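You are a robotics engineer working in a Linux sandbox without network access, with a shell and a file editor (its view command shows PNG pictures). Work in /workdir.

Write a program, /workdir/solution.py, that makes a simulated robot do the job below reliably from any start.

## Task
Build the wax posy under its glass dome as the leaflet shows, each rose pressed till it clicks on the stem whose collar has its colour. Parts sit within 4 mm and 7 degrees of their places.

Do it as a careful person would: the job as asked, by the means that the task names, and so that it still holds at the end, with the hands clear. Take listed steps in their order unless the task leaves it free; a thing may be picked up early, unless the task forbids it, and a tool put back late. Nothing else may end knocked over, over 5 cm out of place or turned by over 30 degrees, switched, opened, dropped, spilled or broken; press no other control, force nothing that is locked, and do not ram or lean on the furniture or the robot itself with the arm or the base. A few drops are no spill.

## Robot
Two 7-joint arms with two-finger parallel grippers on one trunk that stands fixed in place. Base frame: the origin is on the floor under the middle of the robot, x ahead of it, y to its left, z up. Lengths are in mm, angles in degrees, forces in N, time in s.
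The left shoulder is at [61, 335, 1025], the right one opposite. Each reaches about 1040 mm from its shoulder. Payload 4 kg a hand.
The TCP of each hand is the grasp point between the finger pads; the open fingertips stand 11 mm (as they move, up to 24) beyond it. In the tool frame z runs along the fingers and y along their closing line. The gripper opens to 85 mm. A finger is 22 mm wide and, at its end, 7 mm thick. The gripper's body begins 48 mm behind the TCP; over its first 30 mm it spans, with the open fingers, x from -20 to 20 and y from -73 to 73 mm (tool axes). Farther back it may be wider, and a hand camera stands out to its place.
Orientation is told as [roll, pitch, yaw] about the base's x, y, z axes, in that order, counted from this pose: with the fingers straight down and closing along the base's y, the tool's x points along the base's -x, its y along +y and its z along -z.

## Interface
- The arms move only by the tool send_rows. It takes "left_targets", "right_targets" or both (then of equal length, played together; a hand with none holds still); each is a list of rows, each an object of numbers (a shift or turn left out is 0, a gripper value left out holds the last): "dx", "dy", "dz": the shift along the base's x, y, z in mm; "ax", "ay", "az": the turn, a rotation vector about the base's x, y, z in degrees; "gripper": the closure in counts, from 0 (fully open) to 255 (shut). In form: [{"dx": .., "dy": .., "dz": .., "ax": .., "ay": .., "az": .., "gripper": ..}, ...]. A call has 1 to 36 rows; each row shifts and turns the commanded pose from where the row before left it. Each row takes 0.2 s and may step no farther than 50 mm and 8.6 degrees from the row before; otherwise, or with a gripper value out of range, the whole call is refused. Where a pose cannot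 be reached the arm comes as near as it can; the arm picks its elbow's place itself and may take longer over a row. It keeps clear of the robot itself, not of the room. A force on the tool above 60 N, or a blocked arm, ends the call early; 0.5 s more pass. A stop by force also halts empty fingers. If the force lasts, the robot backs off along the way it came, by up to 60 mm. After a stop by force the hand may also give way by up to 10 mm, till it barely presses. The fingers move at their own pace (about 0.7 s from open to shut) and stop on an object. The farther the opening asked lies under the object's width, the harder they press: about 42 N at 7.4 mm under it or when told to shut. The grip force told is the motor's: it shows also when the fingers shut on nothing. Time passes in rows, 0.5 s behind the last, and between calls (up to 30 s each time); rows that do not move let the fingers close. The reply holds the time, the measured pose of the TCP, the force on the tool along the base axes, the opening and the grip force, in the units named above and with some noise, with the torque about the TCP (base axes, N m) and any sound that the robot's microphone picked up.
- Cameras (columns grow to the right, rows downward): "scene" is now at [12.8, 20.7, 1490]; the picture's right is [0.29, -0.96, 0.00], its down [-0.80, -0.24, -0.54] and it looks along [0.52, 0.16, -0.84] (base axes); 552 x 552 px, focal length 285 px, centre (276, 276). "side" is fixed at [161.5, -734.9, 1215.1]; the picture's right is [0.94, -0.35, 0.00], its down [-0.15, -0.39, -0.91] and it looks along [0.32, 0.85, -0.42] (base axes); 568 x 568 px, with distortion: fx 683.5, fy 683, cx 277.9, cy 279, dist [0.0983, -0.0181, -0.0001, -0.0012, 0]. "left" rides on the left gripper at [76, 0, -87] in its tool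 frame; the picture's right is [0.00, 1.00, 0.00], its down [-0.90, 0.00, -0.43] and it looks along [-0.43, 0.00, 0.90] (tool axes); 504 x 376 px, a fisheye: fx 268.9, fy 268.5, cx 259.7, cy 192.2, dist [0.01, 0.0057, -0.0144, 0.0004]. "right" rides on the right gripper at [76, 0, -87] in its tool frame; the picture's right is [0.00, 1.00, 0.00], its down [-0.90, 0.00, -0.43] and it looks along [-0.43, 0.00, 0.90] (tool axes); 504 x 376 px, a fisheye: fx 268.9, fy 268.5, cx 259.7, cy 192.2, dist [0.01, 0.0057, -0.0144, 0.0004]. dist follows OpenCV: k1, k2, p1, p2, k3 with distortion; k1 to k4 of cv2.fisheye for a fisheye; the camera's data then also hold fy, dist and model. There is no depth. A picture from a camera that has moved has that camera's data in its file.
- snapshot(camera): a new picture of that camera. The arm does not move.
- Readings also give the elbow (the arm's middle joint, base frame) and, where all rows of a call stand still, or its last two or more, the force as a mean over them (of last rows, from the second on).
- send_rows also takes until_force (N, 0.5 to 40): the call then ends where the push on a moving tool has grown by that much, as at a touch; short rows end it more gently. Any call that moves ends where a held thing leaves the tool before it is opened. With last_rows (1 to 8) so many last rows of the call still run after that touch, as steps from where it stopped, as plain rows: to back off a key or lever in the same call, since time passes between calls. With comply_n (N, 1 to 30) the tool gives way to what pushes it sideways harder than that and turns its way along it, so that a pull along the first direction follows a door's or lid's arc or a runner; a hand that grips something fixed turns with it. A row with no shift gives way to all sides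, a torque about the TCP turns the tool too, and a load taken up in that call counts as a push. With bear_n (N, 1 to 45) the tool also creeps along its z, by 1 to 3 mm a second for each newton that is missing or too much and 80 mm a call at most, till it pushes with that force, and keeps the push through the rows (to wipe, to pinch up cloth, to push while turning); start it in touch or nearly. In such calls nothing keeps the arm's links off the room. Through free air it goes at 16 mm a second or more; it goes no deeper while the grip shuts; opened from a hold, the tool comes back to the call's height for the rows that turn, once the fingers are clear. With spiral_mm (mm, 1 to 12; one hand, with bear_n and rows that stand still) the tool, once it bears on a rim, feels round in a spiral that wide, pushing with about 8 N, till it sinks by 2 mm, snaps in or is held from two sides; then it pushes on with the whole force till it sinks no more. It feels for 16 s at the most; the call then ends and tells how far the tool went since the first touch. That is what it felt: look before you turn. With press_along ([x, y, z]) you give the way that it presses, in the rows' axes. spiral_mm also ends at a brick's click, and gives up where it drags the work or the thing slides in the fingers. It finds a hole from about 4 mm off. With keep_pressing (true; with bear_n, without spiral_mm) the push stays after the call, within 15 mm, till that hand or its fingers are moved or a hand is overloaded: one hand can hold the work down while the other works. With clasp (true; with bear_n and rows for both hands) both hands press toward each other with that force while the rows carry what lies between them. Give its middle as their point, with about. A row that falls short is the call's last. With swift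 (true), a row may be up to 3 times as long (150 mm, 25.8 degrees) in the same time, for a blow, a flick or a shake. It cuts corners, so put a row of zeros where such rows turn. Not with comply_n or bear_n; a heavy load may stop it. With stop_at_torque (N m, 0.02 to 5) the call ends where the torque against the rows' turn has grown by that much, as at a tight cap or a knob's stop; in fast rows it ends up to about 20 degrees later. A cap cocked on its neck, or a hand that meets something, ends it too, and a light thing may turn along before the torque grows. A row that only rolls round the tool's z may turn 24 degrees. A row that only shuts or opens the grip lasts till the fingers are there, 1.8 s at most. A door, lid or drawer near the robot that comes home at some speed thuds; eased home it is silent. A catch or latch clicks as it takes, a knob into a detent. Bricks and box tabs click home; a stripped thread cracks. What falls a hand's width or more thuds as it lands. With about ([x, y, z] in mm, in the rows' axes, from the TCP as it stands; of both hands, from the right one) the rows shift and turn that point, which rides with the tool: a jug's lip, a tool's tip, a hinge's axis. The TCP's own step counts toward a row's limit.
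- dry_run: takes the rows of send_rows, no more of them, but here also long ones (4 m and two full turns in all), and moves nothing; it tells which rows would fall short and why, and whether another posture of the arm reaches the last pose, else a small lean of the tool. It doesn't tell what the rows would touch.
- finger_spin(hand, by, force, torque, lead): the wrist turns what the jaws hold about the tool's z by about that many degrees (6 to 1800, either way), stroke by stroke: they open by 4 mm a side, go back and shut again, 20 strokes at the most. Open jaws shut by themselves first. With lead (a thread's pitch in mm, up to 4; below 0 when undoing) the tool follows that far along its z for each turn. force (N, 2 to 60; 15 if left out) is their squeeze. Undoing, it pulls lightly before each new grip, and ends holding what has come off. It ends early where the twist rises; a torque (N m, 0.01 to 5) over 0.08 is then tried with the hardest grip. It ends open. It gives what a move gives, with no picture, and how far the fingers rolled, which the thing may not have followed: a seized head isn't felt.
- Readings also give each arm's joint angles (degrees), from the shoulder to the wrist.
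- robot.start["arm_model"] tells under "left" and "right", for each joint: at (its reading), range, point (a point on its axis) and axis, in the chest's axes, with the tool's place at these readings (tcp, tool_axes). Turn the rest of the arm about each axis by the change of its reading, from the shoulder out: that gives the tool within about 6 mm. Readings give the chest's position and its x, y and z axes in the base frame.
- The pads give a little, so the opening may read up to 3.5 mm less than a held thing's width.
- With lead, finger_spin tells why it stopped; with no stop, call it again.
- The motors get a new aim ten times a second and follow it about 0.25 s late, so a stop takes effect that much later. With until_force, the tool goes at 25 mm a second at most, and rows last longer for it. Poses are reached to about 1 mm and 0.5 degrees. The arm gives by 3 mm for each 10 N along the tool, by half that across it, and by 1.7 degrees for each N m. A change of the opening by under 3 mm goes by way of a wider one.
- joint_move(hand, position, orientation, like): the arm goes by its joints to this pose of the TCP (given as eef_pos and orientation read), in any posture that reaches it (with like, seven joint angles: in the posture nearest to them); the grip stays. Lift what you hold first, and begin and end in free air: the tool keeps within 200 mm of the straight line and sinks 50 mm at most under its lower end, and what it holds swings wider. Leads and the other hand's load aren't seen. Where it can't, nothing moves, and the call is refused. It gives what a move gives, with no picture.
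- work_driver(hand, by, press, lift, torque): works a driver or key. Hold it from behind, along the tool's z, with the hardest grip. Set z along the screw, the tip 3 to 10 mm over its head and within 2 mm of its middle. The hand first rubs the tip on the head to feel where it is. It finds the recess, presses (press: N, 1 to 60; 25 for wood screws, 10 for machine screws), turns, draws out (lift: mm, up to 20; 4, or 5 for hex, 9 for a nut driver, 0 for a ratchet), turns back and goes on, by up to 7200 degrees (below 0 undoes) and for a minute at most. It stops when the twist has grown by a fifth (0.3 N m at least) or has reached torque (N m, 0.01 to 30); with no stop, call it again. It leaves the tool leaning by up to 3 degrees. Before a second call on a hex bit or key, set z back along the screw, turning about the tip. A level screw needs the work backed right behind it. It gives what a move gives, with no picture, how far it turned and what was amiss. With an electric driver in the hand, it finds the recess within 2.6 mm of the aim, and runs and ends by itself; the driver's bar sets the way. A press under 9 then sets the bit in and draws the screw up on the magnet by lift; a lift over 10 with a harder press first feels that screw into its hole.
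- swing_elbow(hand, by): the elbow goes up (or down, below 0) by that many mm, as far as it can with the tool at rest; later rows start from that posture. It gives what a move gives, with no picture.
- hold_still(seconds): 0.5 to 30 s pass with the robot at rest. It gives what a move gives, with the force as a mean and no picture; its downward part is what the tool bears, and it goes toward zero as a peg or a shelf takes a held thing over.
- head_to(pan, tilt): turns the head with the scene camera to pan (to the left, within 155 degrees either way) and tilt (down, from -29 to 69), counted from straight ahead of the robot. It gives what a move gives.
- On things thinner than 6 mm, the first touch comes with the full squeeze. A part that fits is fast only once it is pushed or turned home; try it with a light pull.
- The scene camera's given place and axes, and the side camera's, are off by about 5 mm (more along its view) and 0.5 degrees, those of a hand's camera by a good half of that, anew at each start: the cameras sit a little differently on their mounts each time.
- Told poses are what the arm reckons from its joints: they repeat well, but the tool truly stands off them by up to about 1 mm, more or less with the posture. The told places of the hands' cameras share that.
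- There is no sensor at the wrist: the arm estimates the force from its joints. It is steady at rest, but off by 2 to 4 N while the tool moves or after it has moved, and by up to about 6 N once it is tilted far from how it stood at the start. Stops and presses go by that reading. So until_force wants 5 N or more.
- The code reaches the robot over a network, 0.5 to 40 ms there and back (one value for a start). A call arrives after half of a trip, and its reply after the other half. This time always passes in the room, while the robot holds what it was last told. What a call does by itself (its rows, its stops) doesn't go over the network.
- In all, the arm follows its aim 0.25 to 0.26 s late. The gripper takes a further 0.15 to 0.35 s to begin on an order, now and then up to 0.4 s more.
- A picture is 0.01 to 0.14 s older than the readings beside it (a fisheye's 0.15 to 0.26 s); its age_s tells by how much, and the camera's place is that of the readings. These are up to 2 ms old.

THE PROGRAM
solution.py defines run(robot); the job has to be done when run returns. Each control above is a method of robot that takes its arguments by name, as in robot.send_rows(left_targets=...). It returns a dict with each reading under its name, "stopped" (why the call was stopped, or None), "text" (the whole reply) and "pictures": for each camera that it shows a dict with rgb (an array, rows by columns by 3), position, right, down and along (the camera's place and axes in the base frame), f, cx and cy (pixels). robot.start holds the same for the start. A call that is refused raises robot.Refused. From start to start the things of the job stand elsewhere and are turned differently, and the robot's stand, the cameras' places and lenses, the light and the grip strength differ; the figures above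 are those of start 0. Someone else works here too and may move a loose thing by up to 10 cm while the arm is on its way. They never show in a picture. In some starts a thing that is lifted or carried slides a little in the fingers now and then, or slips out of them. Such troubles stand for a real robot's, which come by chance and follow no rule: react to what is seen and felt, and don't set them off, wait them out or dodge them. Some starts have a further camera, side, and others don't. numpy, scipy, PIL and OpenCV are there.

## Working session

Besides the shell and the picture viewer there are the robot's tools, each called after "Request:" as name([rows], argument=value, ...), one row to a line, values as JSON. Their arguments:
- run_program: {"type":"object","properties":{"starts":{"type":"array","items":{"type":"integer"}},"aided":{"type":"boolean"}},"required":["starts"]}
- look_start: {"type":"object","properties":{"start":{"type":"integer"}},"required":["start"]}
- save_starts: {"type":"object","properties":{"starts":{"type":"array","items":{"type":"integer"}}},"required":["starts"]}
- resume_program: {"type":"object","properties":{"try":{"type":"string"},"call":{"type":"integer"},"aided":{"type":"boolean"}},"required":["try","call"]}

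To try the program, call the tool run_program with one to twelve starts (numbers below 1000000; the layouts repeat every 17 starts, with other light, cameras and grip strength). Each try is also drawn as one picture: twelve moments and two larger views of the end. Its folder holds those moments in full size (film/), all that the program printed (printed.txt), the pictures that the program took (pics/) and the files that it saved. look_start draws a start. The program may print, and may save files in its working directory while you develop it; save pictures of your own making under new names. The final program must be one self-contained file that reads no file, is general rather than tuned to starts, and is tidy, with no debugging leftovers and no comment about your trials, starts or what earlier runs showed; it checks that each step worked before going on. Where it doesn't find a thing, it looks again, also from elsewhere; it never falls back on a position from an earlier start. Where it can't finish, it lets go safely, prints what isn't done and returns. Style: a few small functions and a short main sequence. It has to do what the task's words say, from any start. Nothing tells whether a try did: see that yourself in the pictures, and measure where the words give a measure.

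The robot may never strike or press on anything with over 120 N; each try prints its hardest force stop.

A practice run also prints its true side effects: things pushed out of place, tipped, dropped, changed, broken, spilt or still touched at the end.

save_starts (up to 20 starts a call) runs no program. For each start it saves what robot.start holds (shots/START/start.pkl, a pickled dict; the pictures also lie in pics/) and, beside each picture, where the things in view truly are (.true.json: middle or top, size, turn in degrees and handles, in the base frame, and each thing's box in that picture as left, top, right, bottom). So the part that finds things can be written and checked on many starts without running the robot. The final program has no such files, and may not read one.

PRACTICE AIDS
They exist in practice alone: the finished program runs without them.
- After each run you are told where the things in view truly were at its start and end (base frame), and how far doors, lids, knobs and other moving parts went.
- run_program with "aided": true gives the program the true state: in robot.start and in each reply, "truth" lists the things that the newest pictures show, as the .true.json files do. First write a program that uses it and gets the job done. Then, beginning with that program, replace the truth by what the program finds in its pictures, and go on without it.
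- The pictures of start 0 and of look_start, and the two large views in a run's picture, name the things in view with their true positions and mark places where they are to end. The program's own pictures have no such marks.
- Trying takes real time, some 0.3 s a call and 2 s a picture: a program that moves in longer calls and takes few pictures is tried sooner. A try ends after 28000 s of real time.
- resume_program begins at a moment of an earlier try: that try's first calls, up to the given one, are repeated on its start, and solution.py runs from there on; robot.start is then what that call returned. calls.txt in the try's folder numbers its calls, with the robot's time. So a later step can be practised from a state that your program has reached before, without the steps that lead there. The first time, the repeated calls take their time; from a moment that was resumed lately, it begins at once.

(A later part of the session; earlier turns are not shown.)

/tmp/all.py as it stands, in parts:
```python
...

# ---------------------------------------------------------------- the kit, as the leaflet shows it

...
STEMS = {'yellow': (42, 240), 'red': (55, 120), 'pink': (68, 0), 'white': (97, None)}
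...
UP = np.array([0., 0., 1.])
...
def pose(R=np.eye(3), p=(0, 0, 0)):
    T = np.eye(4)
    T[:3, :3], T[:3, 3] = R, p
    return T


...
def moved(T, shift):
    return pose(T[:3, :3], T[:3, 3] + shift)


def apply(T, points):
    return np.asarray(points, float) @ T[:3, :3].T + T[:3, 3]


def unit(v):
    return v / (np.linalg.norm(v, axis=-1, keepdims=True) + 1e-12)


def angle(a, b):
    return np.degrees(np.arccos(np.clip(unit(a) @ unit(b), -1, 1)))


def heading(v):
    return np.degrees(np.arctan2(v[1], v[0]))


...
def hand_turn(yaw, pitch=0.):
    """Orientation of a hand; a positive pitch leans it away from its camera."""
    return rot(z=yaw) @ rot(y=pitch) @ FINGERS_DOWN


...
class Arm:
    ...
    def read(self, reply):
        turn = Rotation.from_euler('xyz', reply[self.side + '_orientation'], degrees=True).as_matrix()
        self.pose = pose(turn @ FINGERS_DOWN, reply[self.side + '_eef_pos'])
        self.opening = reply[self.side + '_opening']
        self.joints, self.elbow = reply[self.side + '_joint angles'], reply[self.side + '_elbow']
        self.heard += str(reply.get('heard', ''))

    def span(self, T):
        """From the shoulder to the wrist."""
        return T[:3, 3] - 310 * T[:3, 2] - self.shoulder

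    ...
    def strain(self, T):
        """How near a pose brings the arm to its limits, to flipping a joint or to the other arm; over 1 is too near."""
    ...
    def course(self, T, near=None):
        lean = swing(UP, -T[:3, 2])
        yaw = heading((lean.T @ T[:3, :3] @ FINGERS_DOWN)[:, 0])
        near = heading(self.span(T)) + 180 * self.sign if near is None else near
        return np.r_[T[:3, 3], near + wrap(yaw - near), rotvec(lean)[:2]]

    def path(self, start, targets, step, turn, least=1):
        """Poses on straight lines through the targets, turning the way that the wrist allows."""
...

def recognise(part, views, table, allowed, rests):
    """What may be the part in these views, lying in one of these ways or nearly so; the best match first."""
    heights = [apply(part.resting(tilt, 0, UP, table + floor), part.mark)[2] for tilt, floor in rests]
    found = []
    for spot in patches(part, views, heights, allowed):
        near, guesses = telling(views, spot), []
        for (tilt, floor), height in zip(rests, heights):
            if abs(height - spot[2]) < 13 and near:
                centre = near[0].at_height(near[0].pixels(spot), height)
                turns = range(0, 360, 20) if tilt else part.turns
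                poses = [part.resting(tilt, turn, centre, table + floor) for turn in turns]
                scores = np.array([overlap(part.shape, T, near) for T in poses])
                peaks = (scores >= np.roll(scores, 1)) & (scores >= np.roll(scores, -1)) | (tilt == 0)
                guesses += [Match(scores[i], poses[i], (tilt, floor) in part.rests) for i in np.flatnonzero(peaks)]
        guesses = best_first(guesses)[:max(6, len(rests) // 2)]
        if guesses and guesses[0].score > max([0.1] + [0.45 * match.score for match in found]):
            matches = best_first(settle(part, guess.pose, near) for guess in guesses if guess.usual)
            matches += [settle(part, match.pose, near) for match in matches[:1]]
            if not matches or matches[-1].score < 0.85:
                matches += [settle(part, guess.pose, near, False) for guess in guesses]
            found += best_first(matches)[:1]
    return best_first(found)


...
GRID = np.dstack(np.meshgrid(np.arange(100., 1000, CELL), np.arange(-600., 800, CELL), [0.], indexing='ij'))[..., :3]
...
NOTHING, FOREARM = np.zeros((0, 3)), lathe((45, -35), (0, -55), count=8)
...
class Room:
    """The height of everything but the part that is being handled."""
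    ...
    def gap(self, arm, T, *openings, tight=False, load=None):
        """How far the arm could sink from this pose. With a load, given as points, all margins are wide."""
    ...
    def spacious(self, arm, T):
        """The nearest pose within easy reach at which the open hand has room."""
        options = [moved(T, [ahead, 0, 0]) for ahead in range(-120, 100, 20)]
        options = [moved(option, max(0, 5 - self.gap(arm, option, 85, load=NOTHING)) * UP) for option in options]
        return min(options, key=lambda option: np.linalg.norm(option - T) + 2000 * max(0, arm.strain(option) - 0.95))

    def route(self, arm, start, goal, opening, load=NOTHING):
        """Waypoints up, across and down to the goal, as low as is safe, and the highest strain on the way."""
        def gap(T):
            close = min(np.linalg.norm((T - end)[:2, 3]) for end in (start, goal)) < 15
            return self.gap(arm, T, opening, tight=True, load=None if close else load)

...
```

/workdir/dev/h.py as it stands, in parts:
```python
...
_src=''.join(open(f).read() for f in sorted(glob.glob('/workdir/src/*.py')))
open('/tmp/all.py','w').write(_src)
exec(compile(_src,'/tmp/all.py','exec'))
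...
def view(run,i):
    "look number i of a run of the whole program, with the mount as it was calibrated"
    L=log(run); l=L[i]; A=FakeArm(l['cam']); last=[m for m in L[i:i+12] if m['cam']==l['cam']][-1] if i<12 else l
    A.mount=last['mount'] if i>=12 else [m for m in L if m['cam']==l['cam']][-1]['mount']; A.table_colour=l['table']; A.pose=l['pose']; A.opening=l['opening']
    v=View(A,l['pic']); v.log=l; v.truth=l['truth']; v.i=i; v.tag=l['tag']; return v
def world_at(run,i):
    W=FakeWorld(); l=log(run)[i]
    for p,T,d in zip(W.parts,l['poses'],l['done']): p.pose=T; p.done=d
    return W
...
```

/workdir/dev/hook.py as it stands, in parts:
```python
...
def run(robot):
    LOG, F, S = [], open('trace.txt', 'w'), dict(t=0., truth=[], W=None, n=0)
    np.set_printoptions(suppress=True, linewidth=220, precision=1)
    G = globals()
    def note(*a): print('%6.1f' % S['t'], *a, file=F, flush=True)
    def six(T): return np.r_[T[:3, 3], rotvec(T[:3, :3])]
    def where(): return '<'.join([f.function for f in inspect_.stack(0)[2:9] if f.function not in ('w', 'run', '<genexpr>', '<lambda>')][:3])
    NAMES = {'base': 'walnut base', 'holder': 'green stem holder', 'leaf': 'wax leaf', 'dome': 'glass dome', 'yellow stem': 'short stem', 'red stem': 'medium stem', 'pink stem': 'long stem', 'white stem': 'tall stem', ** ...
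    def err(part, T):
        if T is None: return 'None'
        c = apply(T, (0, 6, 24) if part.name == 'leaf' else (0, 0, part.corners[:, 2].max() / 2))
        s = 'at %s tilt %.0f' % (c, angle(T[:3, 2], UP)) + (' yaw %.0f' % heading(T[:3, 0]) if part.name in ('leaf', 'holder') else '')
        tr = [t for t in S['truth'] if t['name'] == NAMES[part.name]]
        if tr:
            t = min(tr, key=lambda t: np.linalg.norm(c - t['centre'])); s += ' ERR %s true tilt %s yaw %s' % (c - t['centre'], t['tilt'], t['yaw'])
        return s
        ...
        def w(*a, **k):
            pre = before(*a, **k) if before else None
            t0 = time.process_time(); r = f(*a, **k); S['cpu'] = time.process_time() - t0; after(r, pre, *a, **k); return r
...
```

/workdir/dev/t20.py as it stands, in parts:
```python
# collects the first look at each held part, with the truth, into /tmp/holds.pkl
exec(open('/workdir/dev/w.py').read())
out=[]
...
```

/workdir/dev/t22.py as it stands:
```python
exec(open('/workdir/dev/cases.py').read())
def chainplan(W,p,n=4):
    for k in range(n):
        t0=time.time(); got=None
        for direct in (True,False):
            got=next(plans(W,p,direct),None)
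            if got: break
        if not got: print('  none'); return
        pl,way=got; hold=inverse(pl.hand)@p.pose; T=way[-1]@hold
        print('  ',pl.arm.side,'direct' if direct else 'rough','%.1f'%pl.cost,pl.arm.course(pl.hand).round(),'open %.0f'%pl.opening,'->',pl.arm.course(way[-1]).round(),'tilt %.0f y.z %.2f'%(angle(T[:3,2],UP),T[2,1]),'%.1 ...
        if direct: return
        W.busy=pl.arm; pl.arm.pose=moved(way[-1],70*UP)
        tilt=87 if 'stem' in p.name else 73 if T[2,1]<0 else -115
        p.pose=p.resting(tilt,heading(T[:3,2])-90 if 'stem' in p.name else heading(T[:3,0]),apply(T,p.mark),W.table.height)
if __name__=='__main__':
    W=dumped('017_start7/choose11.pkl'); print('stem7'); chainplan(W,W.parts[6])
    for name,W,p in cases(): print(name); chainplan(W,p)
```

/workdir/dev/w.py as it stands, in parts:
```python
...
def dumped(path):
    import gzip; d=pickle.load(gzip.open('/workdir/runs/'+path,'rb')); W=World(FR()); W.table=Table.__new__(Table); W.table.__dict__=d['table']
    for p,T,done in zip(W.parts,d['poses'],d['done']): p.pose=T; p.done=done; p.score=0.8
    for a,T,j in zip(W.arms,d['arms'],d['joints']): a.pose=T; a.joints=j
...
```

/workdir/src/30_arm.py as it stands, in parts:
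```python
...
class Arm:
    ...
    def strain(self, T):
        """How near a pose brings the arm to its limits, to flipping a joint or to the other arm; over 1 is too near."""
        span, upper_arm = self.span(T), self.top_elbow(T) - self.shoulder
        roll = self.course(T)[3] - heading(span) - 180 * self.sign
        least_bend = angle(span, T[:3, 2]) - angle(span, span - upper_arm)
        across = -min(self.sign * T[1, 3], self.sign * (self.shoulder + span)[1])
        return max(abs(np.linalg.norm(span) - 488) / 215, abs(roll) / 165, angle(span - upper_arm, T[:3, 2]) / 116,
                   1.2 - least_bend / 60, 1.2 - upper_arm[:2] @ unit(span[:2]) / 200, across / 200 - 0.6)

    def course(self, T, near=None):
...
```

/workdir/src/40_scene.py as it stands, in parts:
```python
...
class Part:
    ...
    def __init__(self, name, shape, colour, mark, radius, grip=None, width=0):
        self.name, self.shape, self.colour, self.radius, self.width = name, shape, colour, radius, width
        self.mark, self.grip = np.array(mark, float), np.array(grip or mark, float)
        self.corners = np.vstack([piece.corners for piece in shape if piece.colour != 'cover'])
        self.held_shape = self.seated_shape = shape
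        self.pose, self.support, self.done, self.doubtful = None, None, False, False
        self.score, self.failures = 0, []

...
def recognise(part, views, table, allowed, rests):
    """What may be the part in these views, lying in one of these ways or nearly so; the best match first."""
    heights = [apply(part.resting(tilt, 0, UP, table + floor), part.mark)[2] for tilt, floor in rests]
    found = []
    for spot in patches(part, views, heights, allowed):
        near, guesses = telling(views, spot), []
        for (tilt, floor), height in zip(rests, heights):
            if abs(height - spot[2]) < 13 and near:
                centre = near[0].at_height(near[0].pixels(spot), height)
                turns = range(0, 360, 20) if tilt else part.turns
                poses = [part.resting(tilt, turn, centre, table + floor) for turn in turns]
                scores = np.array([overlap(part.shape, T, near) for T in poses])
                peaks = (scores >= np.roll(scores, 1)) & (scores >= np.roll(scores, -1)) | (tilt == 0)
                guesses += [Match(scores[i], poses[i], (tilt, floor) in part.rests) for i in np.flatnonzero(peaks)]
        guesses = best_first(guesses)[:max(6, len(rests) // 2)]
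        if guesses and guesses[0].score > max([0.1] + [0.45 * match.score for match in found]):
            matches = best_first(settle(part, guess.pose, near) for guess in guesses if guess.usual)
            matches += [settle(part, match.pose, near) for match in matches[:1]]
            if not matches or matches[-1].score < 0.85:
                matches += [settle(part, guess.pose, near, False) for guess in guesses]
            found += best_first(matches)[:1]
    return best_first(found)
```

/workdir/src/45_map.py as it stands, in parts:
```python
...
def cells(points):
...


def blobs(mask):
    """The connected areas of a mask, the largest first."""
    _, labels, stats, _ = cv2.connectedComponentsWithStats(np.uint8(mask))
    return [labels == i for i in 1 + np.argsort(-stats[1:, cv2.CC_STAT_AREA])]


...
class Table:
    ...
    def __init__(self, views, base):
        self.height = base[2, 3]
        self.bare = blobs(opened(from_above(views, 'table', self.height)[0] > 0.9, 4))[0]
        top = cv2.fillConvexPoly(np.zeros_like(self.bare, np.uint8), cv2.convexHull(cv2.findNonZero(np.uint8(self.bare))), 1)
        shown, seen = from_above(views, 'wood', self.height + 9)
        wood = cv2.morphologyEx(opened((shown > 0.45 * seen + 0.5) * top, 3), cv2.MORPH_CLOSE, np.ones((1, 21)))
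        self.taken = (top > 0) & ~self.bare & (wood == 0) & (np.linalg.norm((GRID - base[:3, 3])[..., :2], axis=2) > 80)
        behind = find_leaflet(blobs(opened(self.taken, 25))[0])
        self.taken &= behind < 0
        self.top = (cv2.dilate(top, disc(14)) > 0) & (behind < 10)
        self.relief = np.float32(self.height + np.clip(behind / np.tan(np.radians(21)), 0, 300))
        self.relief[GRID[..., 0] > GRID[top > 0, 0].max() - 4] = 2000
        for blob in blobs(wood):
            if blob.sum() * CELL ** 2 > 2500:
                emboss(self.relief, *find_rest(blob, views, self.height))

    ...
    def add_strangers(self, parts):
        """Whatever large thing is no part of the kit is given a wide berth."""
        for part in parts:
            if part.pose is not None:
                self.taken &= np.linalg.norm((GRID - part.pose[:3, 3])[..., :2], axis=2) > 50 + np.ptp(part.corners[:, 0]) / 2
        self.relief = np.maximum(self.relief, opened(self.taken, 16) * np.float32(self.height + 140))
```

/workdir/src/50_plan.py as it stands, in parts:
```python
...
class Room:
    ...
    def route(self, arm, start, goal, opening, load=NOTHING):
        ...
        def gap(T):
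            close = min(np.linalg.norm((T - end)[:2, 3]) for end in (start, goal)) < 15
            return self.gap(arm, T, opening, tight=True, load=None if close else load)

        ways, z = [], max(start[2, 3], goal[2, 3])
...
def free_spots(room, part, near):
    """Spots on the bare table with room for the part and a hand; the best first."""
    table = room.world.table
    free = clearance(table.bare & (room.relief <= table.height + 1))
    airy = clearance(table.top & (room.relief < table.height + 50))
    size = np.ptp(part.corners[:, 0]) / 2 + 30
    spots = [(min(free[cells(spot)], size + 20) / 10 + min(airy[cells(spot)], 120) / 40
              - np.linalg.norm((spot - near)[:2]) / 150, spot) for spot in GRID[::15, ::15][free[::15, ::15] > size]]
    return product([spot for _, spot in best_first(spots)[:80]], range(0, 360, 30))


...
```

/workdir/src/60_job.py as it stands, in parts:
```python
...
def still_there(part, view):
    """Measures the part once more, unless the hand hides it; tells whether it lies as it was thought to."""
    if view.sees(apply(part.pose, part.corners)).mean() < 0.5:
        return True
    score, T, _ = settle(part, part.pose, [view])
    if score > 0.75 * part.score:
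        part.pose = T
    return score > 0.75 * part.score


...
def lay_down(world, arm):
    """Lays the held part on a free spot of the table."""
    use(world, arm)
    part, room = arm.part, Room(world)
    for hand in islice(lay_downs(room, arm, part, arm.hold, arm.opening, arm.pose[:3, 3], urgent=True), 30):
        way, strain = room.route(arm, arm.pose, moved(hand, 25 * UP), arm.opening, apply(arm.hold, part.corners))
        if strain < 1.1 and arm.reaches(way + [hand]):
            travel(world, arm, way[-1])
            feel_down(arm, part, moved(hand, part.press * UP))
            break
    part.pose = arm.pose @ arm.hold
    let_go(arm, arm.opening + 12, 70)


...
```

View /workdir/pics/a.png

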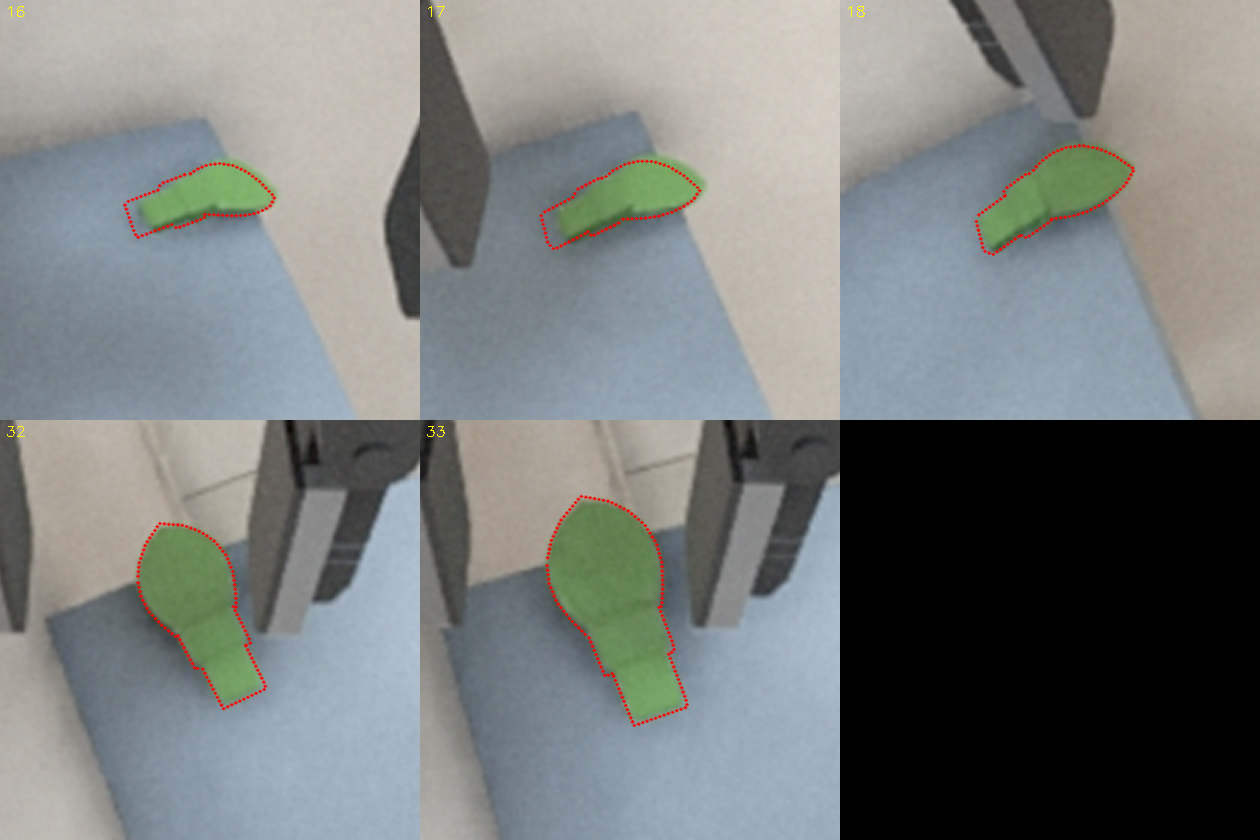

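```bash
cd /workdir && cat > dev/t23.py <<'E'
# replays the leaf/rose/stem inspections with different thresholds for the free fit
exec(open('/workdir/dev/w.py').read())
NAMES = {'leaf': 'wax leaf', 'yellow stem': 'short stem', 'red stem': 'medium stem', 'pink stem': 'long stem', 'white stem': 'tall stem','holder': 'green stem holder','dome':'glass dome', **{c + ' rose': c + ' wax rose' for c in STEMS}}
src=open('/tmp/all.py').read(); a=src.index('def recognise'); b=src.index('# ------',a)
exec(src[a:b].replace('def recognise','def recognise2').replace('< 0.85','< 9'))
for run in sys.argv[1:]:
    L=log(run); i=0
    while i<len(L)-3:
        if 'inspect' not in L[i]['tag']: i+=1; continue
        V=[view(run,k) for k in (i,i+1,i+2)]; W=world_at(run,i); c=(L[i]['pose'][:3,3]+L[i+2]['pose'][:3,3])/2+[30,0,-105]
        p=min((p for p in W.parts[1:] if p.pose is not None and not p.done),key=lambda p:np.linalg.norm((apply(p.pose,p.mark)-c)[:2])); mark=apply(p.pose,p.mark); out=''
        for f in (recognise,recognise2):
            m=f(p,V,W.base.pose[2,3],lambda s:np.linalg.norm(s-mark,axis=1)<25,p.rests+p.odd_rests)
            if not m: continue
            m=m[0]; cc=apply(m.pose,(0,6,24) if p.name=='leaf' else (0,0,p.corners[:,2].max()/2)); t=min((t for v in V for t in v.truth if t['name']==NAMES[p.name]),key=lambda t:np.linalg.norm(cc-t['centre']))
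            out+=' | %.2f %d %s %.0f/%d'%(m.score,m.usual,(cc-t['centre']).round(1),angle(m.pose[:3,2],UP),t['tilt'])
        print(run[1:],i,p.name,out,flush=True); i+=3
        if run=='018_start7' and i>45: break
E
python3 dev/t23.py 018_start3 018_start6 018_start9 017_start8 017_start4
```

```text
18_start3 16 leaf  | 0.91 0 [ 2.7 -3.   1.1] 77/79 | 0.91 0 [ 2.7 -3.   1.1] 77/79
18_start3 19 leaf  | 0.91 1 [ 0.8 -0.8  1.9] 73/73 | 0.91 0 [ 1.4 -0.9  0.5] 73/73
18_start6 16 leaf  | 0.83 0 [-1.7  0.2 -0. ] 85/85 | 0.83 0 [-1.7  0.2 -0. ] 85/85
18_start6 26 leaf  | 0.92 1 [-1.7  0.3  1.1] 73/73 | 0.92 0 [-0.7  0.5 -0.6] 72/73
18_start6 37 leaf  | 0.89 1 [-1.9  0.6  1.1] 73/73 | 0.89 1 [-1.9  0.6  1.1] 73/73
18_start6 85 white rose  | 0.94 1 [-0.8 -0.   0.6] 0/0 | 0.94 1 [-0.8 -0.   0.6] 0/0
18_start9 16 leaf  | 0.92 1 [-0.1  0.3  1. ] 73/73 | 0.92 1 [-0.1  0.3  1. ] 73/73
18_start9 19 leaf  | 0.87 0 [-0.2  1.1  0.3] 60/60 | 0.87 0 [-0.2  1.1  0.3] 60/60
18_start9 22 leaf  | 0.91 0 [-0.7  0.5  0.6] 86/85 | 0.91 0 [-0.7  0.5  0.6] 86/85
18_start9 27 leaf  | 0.93 1 [-1.2  0.6  1. ] 73/73 | 0.93 1 [-1.2  0.6  1. ] 73/73
18_start9 47 leaf  | 0.92 0 [-0.4  0.4  0.2] 84/85 | 0.92 0 [-0.4  0.4  0.2] 84/85
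18_start9 52 leaf  | 0.93 1 [-1.7  0.5  1. ] 73/73 | 0.93 1 [-1.7  0.5  1. ] 73/73
18_start9 62 leaf  | 0.93 1 [-1.9 -0.6  2.4] 115/115 | 0.93 1 [-1.9 -0.6  2.4] 115/115
18_start9 67 leaf  | 0.92 1 [-0.8  1.2  1. ] 73/73 | 0.92 1 [-0.8  1.2  1. ] 73/73
18_start9 107 white stem  | 0.77 0 [-1.1  0.8 -0.3] 100/102 | 0.77 0 [-1.1  0.8 -0.3] 100/102
18_start9 149 white rose  | 0.88 1 [-0.3  0.2  0.6] 60/57 | 0.88 1 [-0.3  0.2  0.6] 60/57
18_start9 154 white rose  | 0.87 1 [-0.8  0.6  0.6] 60/57 | 0.87 1 [-0.8  0.6  0.6] 60/57
18_start9 172 white rose  | 0.92 1 [-0.7 -0.6  0.6] 60/57 | 0.92 1 [-0.7 -0.6  0.6] 60/57
17_start8 16 leaf  | 0.80 0 [ 1.7 -1.1 -0.4] 58/88 | 0.80 0 [ 1.7 -1.1 -0.4] 58/88
17_start8 37 leaf  | 0.87 1 [-2.6 -0.3  0.9] 73/73 | 0.87 1 [-2.6 -0.3  0.9] 73/73
17_start8 47 leaf  | 0.94 0 [-2.  -0.1 -1. ] 116/115 | 0.94 0 [-2.  -0.1 -1. ] 116/115
17_start8 52 leaf  | 0.93 0 [-0.7 -0.4 -0.8] 115/115 | 0.93 0 [-0.7 -0.4 -0.8] 115/115
17_start8 57 leaf  | 0.89 1 [-2.9  0.5  0.9] 73/73 | 0.90 0 [-1.7  0.5 -0.3] 70/73
17_start8 109 yellow rose  | 0.84 0 [-0.1  0.4 -1.1] 84/81 | 0.84 0 [-0.1  0.4 -1.1] 84/81
17_start8 126 yellow rose  | 0.66 0 [ 4.2  1.1 -2.7] 25/19 | 0.66 0 [ 4.2  1.1 -2.7] 25/19
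17_start4 16 leaf  | 0.94 1 [ 0.9 -0.4  1.3] 73/73 | 0.94 1 [ 0.9 -0.4  1.3] 73/73
17_start4 31 leaf  | 0.92 0 [ 1.3 -0.2 -0.3] 114/115 | 0.92 0 [ 1.3 -0.2 -0.3] 114/115
17_start4 34 leaf  | 0.93 1 [ 1.  -0.6  1.3] 73/73 | 0.93 1 [ 1.  -0.6  1.3] 73/73
17_start4 39 leaf  | 0.94 1 [-1.6  2.4  1.3] 73/73 | 0.94 1 [-1.6  2.4  1.3] 73/73
17_start4 49 leaf  | 0.93 1 [-2.1  1.7  1.3] 73/73 | 0.93 1 [-2.1  1.7  1.3] 73/73
17_start4 59 leaf  | 0.96 1 [-1.6  1.4  2.7] 115/115 | 0.96 1 [-1.6  1.4  2.7] 115/115
17_start4 64 leaf  | 0.93 1 [-0.2  1.1  1.3] 73/73 | 0.93 1 [-0.2  1.1  1.3] 73/73
17_start4 72 yellow stem  | 0.69 1 [-0.6  1.2  1. ] 0/0 | 0.69 1 [-0.6  1.2  1. ] 0/0
17_start4 116 white rose  | 0.93 1 [-0.2  0.9  0.7] 0/0 | 0.93 1 [-0.2  0.9  0.7] 0/0
17_start4 121 white rose  | 0.90 1 [-0.3  0.7  0.7] 0/0 | 0.90 1 [-0.3  0.7  0.7] 0/0
17_start4 126 white rose  | 0.93 1 [-0.2  1.1  0.7] 0/0 | 0.93 1 [-0.2  1.1  0.7] 0/0
17_start4 131 white rose  | 0.90 1 [-0.2  1.   0.7] 0/0 | 0.90 1 [-0.2  1.   0.7] 0/0
```

```bash
cd /workdir && cat > /tmp/a.py <<'E'
exec(open('/workdir/dev/w.py').read())
W=dumped('018_start3/choose4.pkl'); L=log('018_start3'); arm=W.arms[1]; p=[p for p in W.parts[2:5] if not p.done][0]; p.pose=L[34]['poses'][W.parts.index(p)] if L[34]['poses'][W.parts.index(p)] is not None else p.pose
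arm.pose=moved(L[33]['pose'],35*UP); arm.joints=[-8,65,3,50,-39,57,106]
spot=apply(p.pose,p.mark)+[-30,65,105]; yaw=heading(arm.span(pose(hand_turn(0),spot)))-25
room=Room(W); goal=room.spacious(arm,pose(hand_turn(yaw if yaw<0 else 0),spot)); print(arm.course(goal),arm.strain(goal),arm.strain(arm.pose))
way,s=room.route(arm,arm.pose,goal,36); print([arm.course(T).round() for T in way],s)
z=max(arm.pose[2,3],goal[2,3]); first,last=(moved(T,(z-T[2,3])*UP) for T in (arm.pose,goal)); leave,come=(moved(T,[-100,-60*T[1,2],0]) for T in (first,last))
for T in arm.path(arm.pose,[first,leave,come,last],12,3)[::2]: print(arm.course(T).round(),'%.0f %.0f %.2f'%(room.gap(arm,T,36,tight=True),room.gap(arm,T,36,load=NOTHING),arm.strain(T)))
print(GRID[W.table.relief>1500,0].min())
E
python3 /tmp/a.py
```

```text
[ 719.79 -234.3   853.57  -17.03    0.      0.  ] 0.9350564820930221 0.8360631299038296
[array([ 805., -304., 1154., -103.,   27.,  -17.]), array([ 720., -234., 1154.,  -17.,    0.,    0.]), array([ 720., -234.,  854.,  -17.,    0.,    0.])] 2.4409380384877952
[ 805. -304.  846. -103.   27.  -17.] -1077 -1167 0.84
[ 794. -307.  854. -103.   27.  -17.] 86 74 0.80
[ 771. -313.  854. -103.   27.  -17.] 86 77 0.70
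[ 749. -319.  854. -103.   27.  -17.] 86 78 0.61
[ 727. -325.  854. -103.   27.  -17.] 86 78 0.54
[ 705. -331.  854. -103.   27.  -17.] 86 78 0.55
[ 699. -325.  854.  -98.   26.  -16.] 85 77 0.58
[ 694. -319.  854.  -92.   24.  -15.] 84 77 0.60
[ 688. -312.  854.  -86.   22.  -14.] 84 76 0.63
[ 683. -306.  854.  -81.   20.  -13.] 84 76 0.65
[ 677. -300.  854.  -75.   19.  -12.] 84 64 0.67
[ 672. -294.  854.  -70.   17.  -11.] 73 57 0.70
[ 666. -287.  854.  -64.   15.  -10.] 66 54 0.72
[ 661. -281.  854.  -59.   13.   -8.] 62 53 0.75
[ 655. -275.  854.  -53.   12.   -7.] 60 53 0.77
[ 650. -269.  854.  -48.   10.   -6.] 60 50 0.79
[ 644. -262.  854.  -42.    8.   -5.] 64 50 0.82
[ 639. -256.  854.  -36.    6.   -4.] 58 46 0.84
[ 633. -250.  854.  -31.    4.   -3.] 58 46 0.87
[ 628. -244.  854.  -25.    3.   -2.] 55 47 0.89
[ 623. -237.  854.  -20.    1.   -1.] 56 19 0.91
[ 631. -234.  854.  -17.    0.    0.] 61 25 0.93
[ 653. -234.  854.  -17.    0.    0.] 86 53 0.93
[ 675. -234.  854.  -17.    0.    0.] 56 48 0.93
[ 698. -234.  854.  -17.    0.    0.] 56 48 0.93
[ 720. -234.  854.  -17.    0.    0.] 68 53 0.94
852.0
```

```bash
cd /workdir && python3 - <<'E'
import re,glob
rows=[]
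for f in glob.glob('runs/01[4-8]*/trace.txt'):
    name=None
    for l in open(f):
        m=re.search(r'PLAN (?:\d+ )?(.*?) (left|right)',l)
        if m: name=m[1]
        m=re.search(r'still (True|False) score (\S+)/(\S+) .*?(?:ERR \[(.*?)\])',l)
        if m and float(m[2])/float(m[3])<0.85: rows.append((round(float(m[2])/float(m[3]),2),m[2],name,f[5:16],l.split()[0],' '.join(m[4].split())))
for r in sorted(rows): print(*r)
E
```

```text
0.1 0.10 holder 014_start12 93.1 16.4 -89.5 -0.2
0.23 0.23 holder 015_start12 180.7 33.9 49.2 -0.2
0.33 0.33 holder 015_start14 80.7 -33.1 -44.8 0.8
0.63 0.59 white rose 017_start4/ 989.7 1.1 0.1 0.7
0.66 0.67 white rose 017_start4/ 962.5 2.1 0.7 0.7
0.67 0.68 white rose 018_start6/ 660.2 0.2 -0.9 0.4
0.71 0.64 white rose 017_start4/ 1015.6 1.4 -0.3 0.7
0.71 0.66 white rose 017_start4/ 1040.6 0.2 -0.2 0.7
0.73 0.66 white rose 018_start9/ 1276.6 -0.9 -0.3 0.6
0.76 0.59 leaf 017_start7/ 664.8 1.5 -0.4 -0.8
0.78 0.79 white rose 017_start4/ 959.6 2.1 0.7 0.7
0.78 0.80 white rose 015_start14 674.8 0.1 -0.3 -0.2
0.79 0.62 leaf 017_start7/ 661.9 0.9 -0.4 -0.8
0.79 0.71 dome 017_start4/ 1106.0 0.2 1. 1.7
0.79 0.71 white rose 017_start4/ 1074.3 0.6 0.6 0.7
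0.81 0.75 dome 018_start9/ 1546.4 -0.1 0.5 1.5
0.83 0.77 white rose 017_start4/ 1037.8 0.2 -0.2 0.7
0.84 0.86 white rose 015_start14 672.7 0.5 0.7 -0.2
0.85 0.79 leaf 017_start8/ 542.0 -1.8 0.6 -0.8
```

```bash
cd /workdir && cat > dev/sub.py <<'E'
def sub(f,a,b):
    f='/workdir/'+f; s=open(f).read(); assert s.count(a)==1,(f,a,s.count(a)); open(f,'w').write(s.replace(a,b))
E
python3 - <<'E'
exec(open('/workdir/dev/sub.py').read())
sub('src/60_job.py','''    if score > 0.75 * part.score:
        part.pose = T
    return score > 0.75 * part.score''','''    if score > 0.55 * part.score:
        part.pose = T
    return part.pose is T''')
sub('src/40_scene.py','matches[-1].score < 0.85','matches[-1].score < 0.9')
sub('src/50_plan.py','''            close = min(np.linalg.norm((T - end)[:2, 3]) for end in (start, goal)) < 15
            return self.gap(arm, T, opening, tight=True, load=None if close else load)
''','''            if min(np.linalg.norm((T - end)[:2, 3]) for end in (start, goal)) > 15:
                return self.gap(arm, T, opening, load=load)
            room = self.gap(arm, T, opening, tight=True)
            return room if room > -300 else 0    # no rise helps a hand that stands beside the wall
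''')
sub('src/30_arm.py','''        across = -min(self.sign * T[1, 3], self.sign * (self.shoulder + span)[1])
''','''        across = -min(self.sign * T[1, 3], self.sign * (self.shoulder + span)[1])
        other_shoulder = np.linalg.norm(span + [0, 2 * self.shoulder[1], 0])
''')
sub('src/30_arm.py','''1.2 - least_bend / 60, 1.2 - upper_arm[:2] @ unit(span[:2]) / 200, across / 200 - 0.6)''','''1.2 - least_bend / 60, 1.2 - upper_arm[:2] @ unit(span[:2]) / 200,
                   across / 200 - 0.6, 2 - other_shoulder / 150)''')
sub('src/50_plan.py','''    spots = [(min(free[cells(spot)], size + 20) / 10 + min(airy[cells(spot)], 120) / 40
              - np.linalg.norm((spot - near)[:2]) / 150, spot) for spot in GRID[::15, ::15][free[::15, ::15] > size]]
''','''    merit = np.minimum(free, size + 20) / 10 + np.minimum(airy, 120) / 40 - distances(near) / 150
    merit -= sum(3 * (distances(spot) < 60) for spot in part.laid_at)
    spots = [(merit[cells(spot)], spot) for spot in GRID[::15, ::15][free[::15, ::15] > size]]
''')
sub('src/50_plan.py','"""Spots on the bare table with room for the part and a hand; the best first."""','"""Spots on the bare table with room for the part and a hand, each with all headings; the best first."""')
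sub('src/45_map.py','''def blobs(mask):''','''def distances(point):
    return np.linalg.norm((GRID - point)[..., :2], axis=2)


def blobs(mask):''')
sub('src/45_map.py','(np.linalg.norm((GRID - base[:3, 3])[..., :2], axis=2) > 80)','(distances(base[:3, 3]) > 80)')
sub('src/45_map.py','np.linalg.norm((GRID - part.pose[:3, 3])[..., :2], axis=2) >','distances(part.pose[:3, 3]) >')
sub('src/40_scene.py','self.score, self.failures = 0, []','self.score, self.failures, self.laid_at = 0, [], []')
sub('src/60_job.py','''    part.pose = arm.pose @ arm.hold
''','''    part.pose = arm.pose @ arm.hold
    part.laid_at.append(apply(part.pose, part.mark))
''')
E
cat > /tmp/a.py <<'E'
exec(open('/workdir/dev/t22.py').read().split("if __name__")[0])
W=dumped('018_start7/choose5.pkl'); 
for p in W.parts[2:5]:
    if not p.done: print(p.pose[:3,3]); chainplan(W,p)
E
python3 /tmp/a.py
```

```text
[367.31 164.06 742.56]
   left rough 2.1 [339. 181. 768. 150.   8.  13.] open 36 -> [339. 180. 769. 181.  -0.  15.] tilt 73 y.z -0.96 9.6s
   left rough 1.2 [339. 180. 768. 180.   0.  15.] open 36 -> [339. 180. 769. 180.   0.  15.] tilt 73 y.z -0.96 11.1s
   left rough 1.2 [339. 180. 768. 180.   0.  15.] open 36 -> [339. 180. 769. 180.   0.  15.] tilt 73 y.z -0.96 11.0s
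   left rough 1.2 [339. 180. 768. 180.   0.  15.] open 36 -> [339. 180. 769. 180.   0.  15.] tilt 73 y.z -0.96 11.2s
[515.05 -99.55 762.98]
   left rough 25.1 [516. -86. 778.  75. -29.   8.] open 30 -> [376. 433. 775.  67. -34.  26.] tilt 115 y.z 0.91 11.1s
   left rough 17.9 [370. 414. 763. 270.  60.  -0.] open 27 -> [370. 415. 788.  90.  60.   0.] tilt 125 y.z -0.82 9.3s
   left direct 6.4 [370. 456. 768.  90. -29.  -0.] open 36 -> [461. 116. 808.  60.  38. -22.] tilt 0 y.z -0.00 0.1s
```

```bash
cd /workdir; ls; wc -l src/*.py; ls dev; ls -d runs/* 2>/dev/null | tail -20
```

```text
__pycache__
dev
pics
runs
shots
solution.py
src
start0
truth.txt
   90 src/10_geometry.py
   95 src/15_shapes.py
  201 src/20_vision.py
  121 src/30_arm.py
  226 src/40_scene.py
  102 src/45_map.py
  211 src/50_plan.py
  343 src/60_job.py
 1389 total
base.py
build.sh
cases.py
col.py
geo.py
h.py
hook.py
layouts.py
mont.py
r4.sh
show.py
sub.py
sum.sh
survey_run.py
t1.py
t10.py
t11.py
t12.py
t13.py
t14.py
t15.py
t16.py
t2.py
t20.py
t21.py
t22.py
t23.py
t3.py
t4.py
t5.py
t6.py
t7.py
t8.py
t9.py
tr.sh
w.py
runs/014_start5
runs/015_start0
runs/015_start12
runs/015_start14
runs/015_start5
runs/016_start13
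runs/016_start3
runs/016_start4
runs/016_start6
runs/016_start7
runs/016_start8
runs/016_start9
runs/017_start3
runs/017_start4
runs/017_start7
runs/017_start8
runs/018_start3
runs/018_start6
runs/018_start7
runs/018_start9
```

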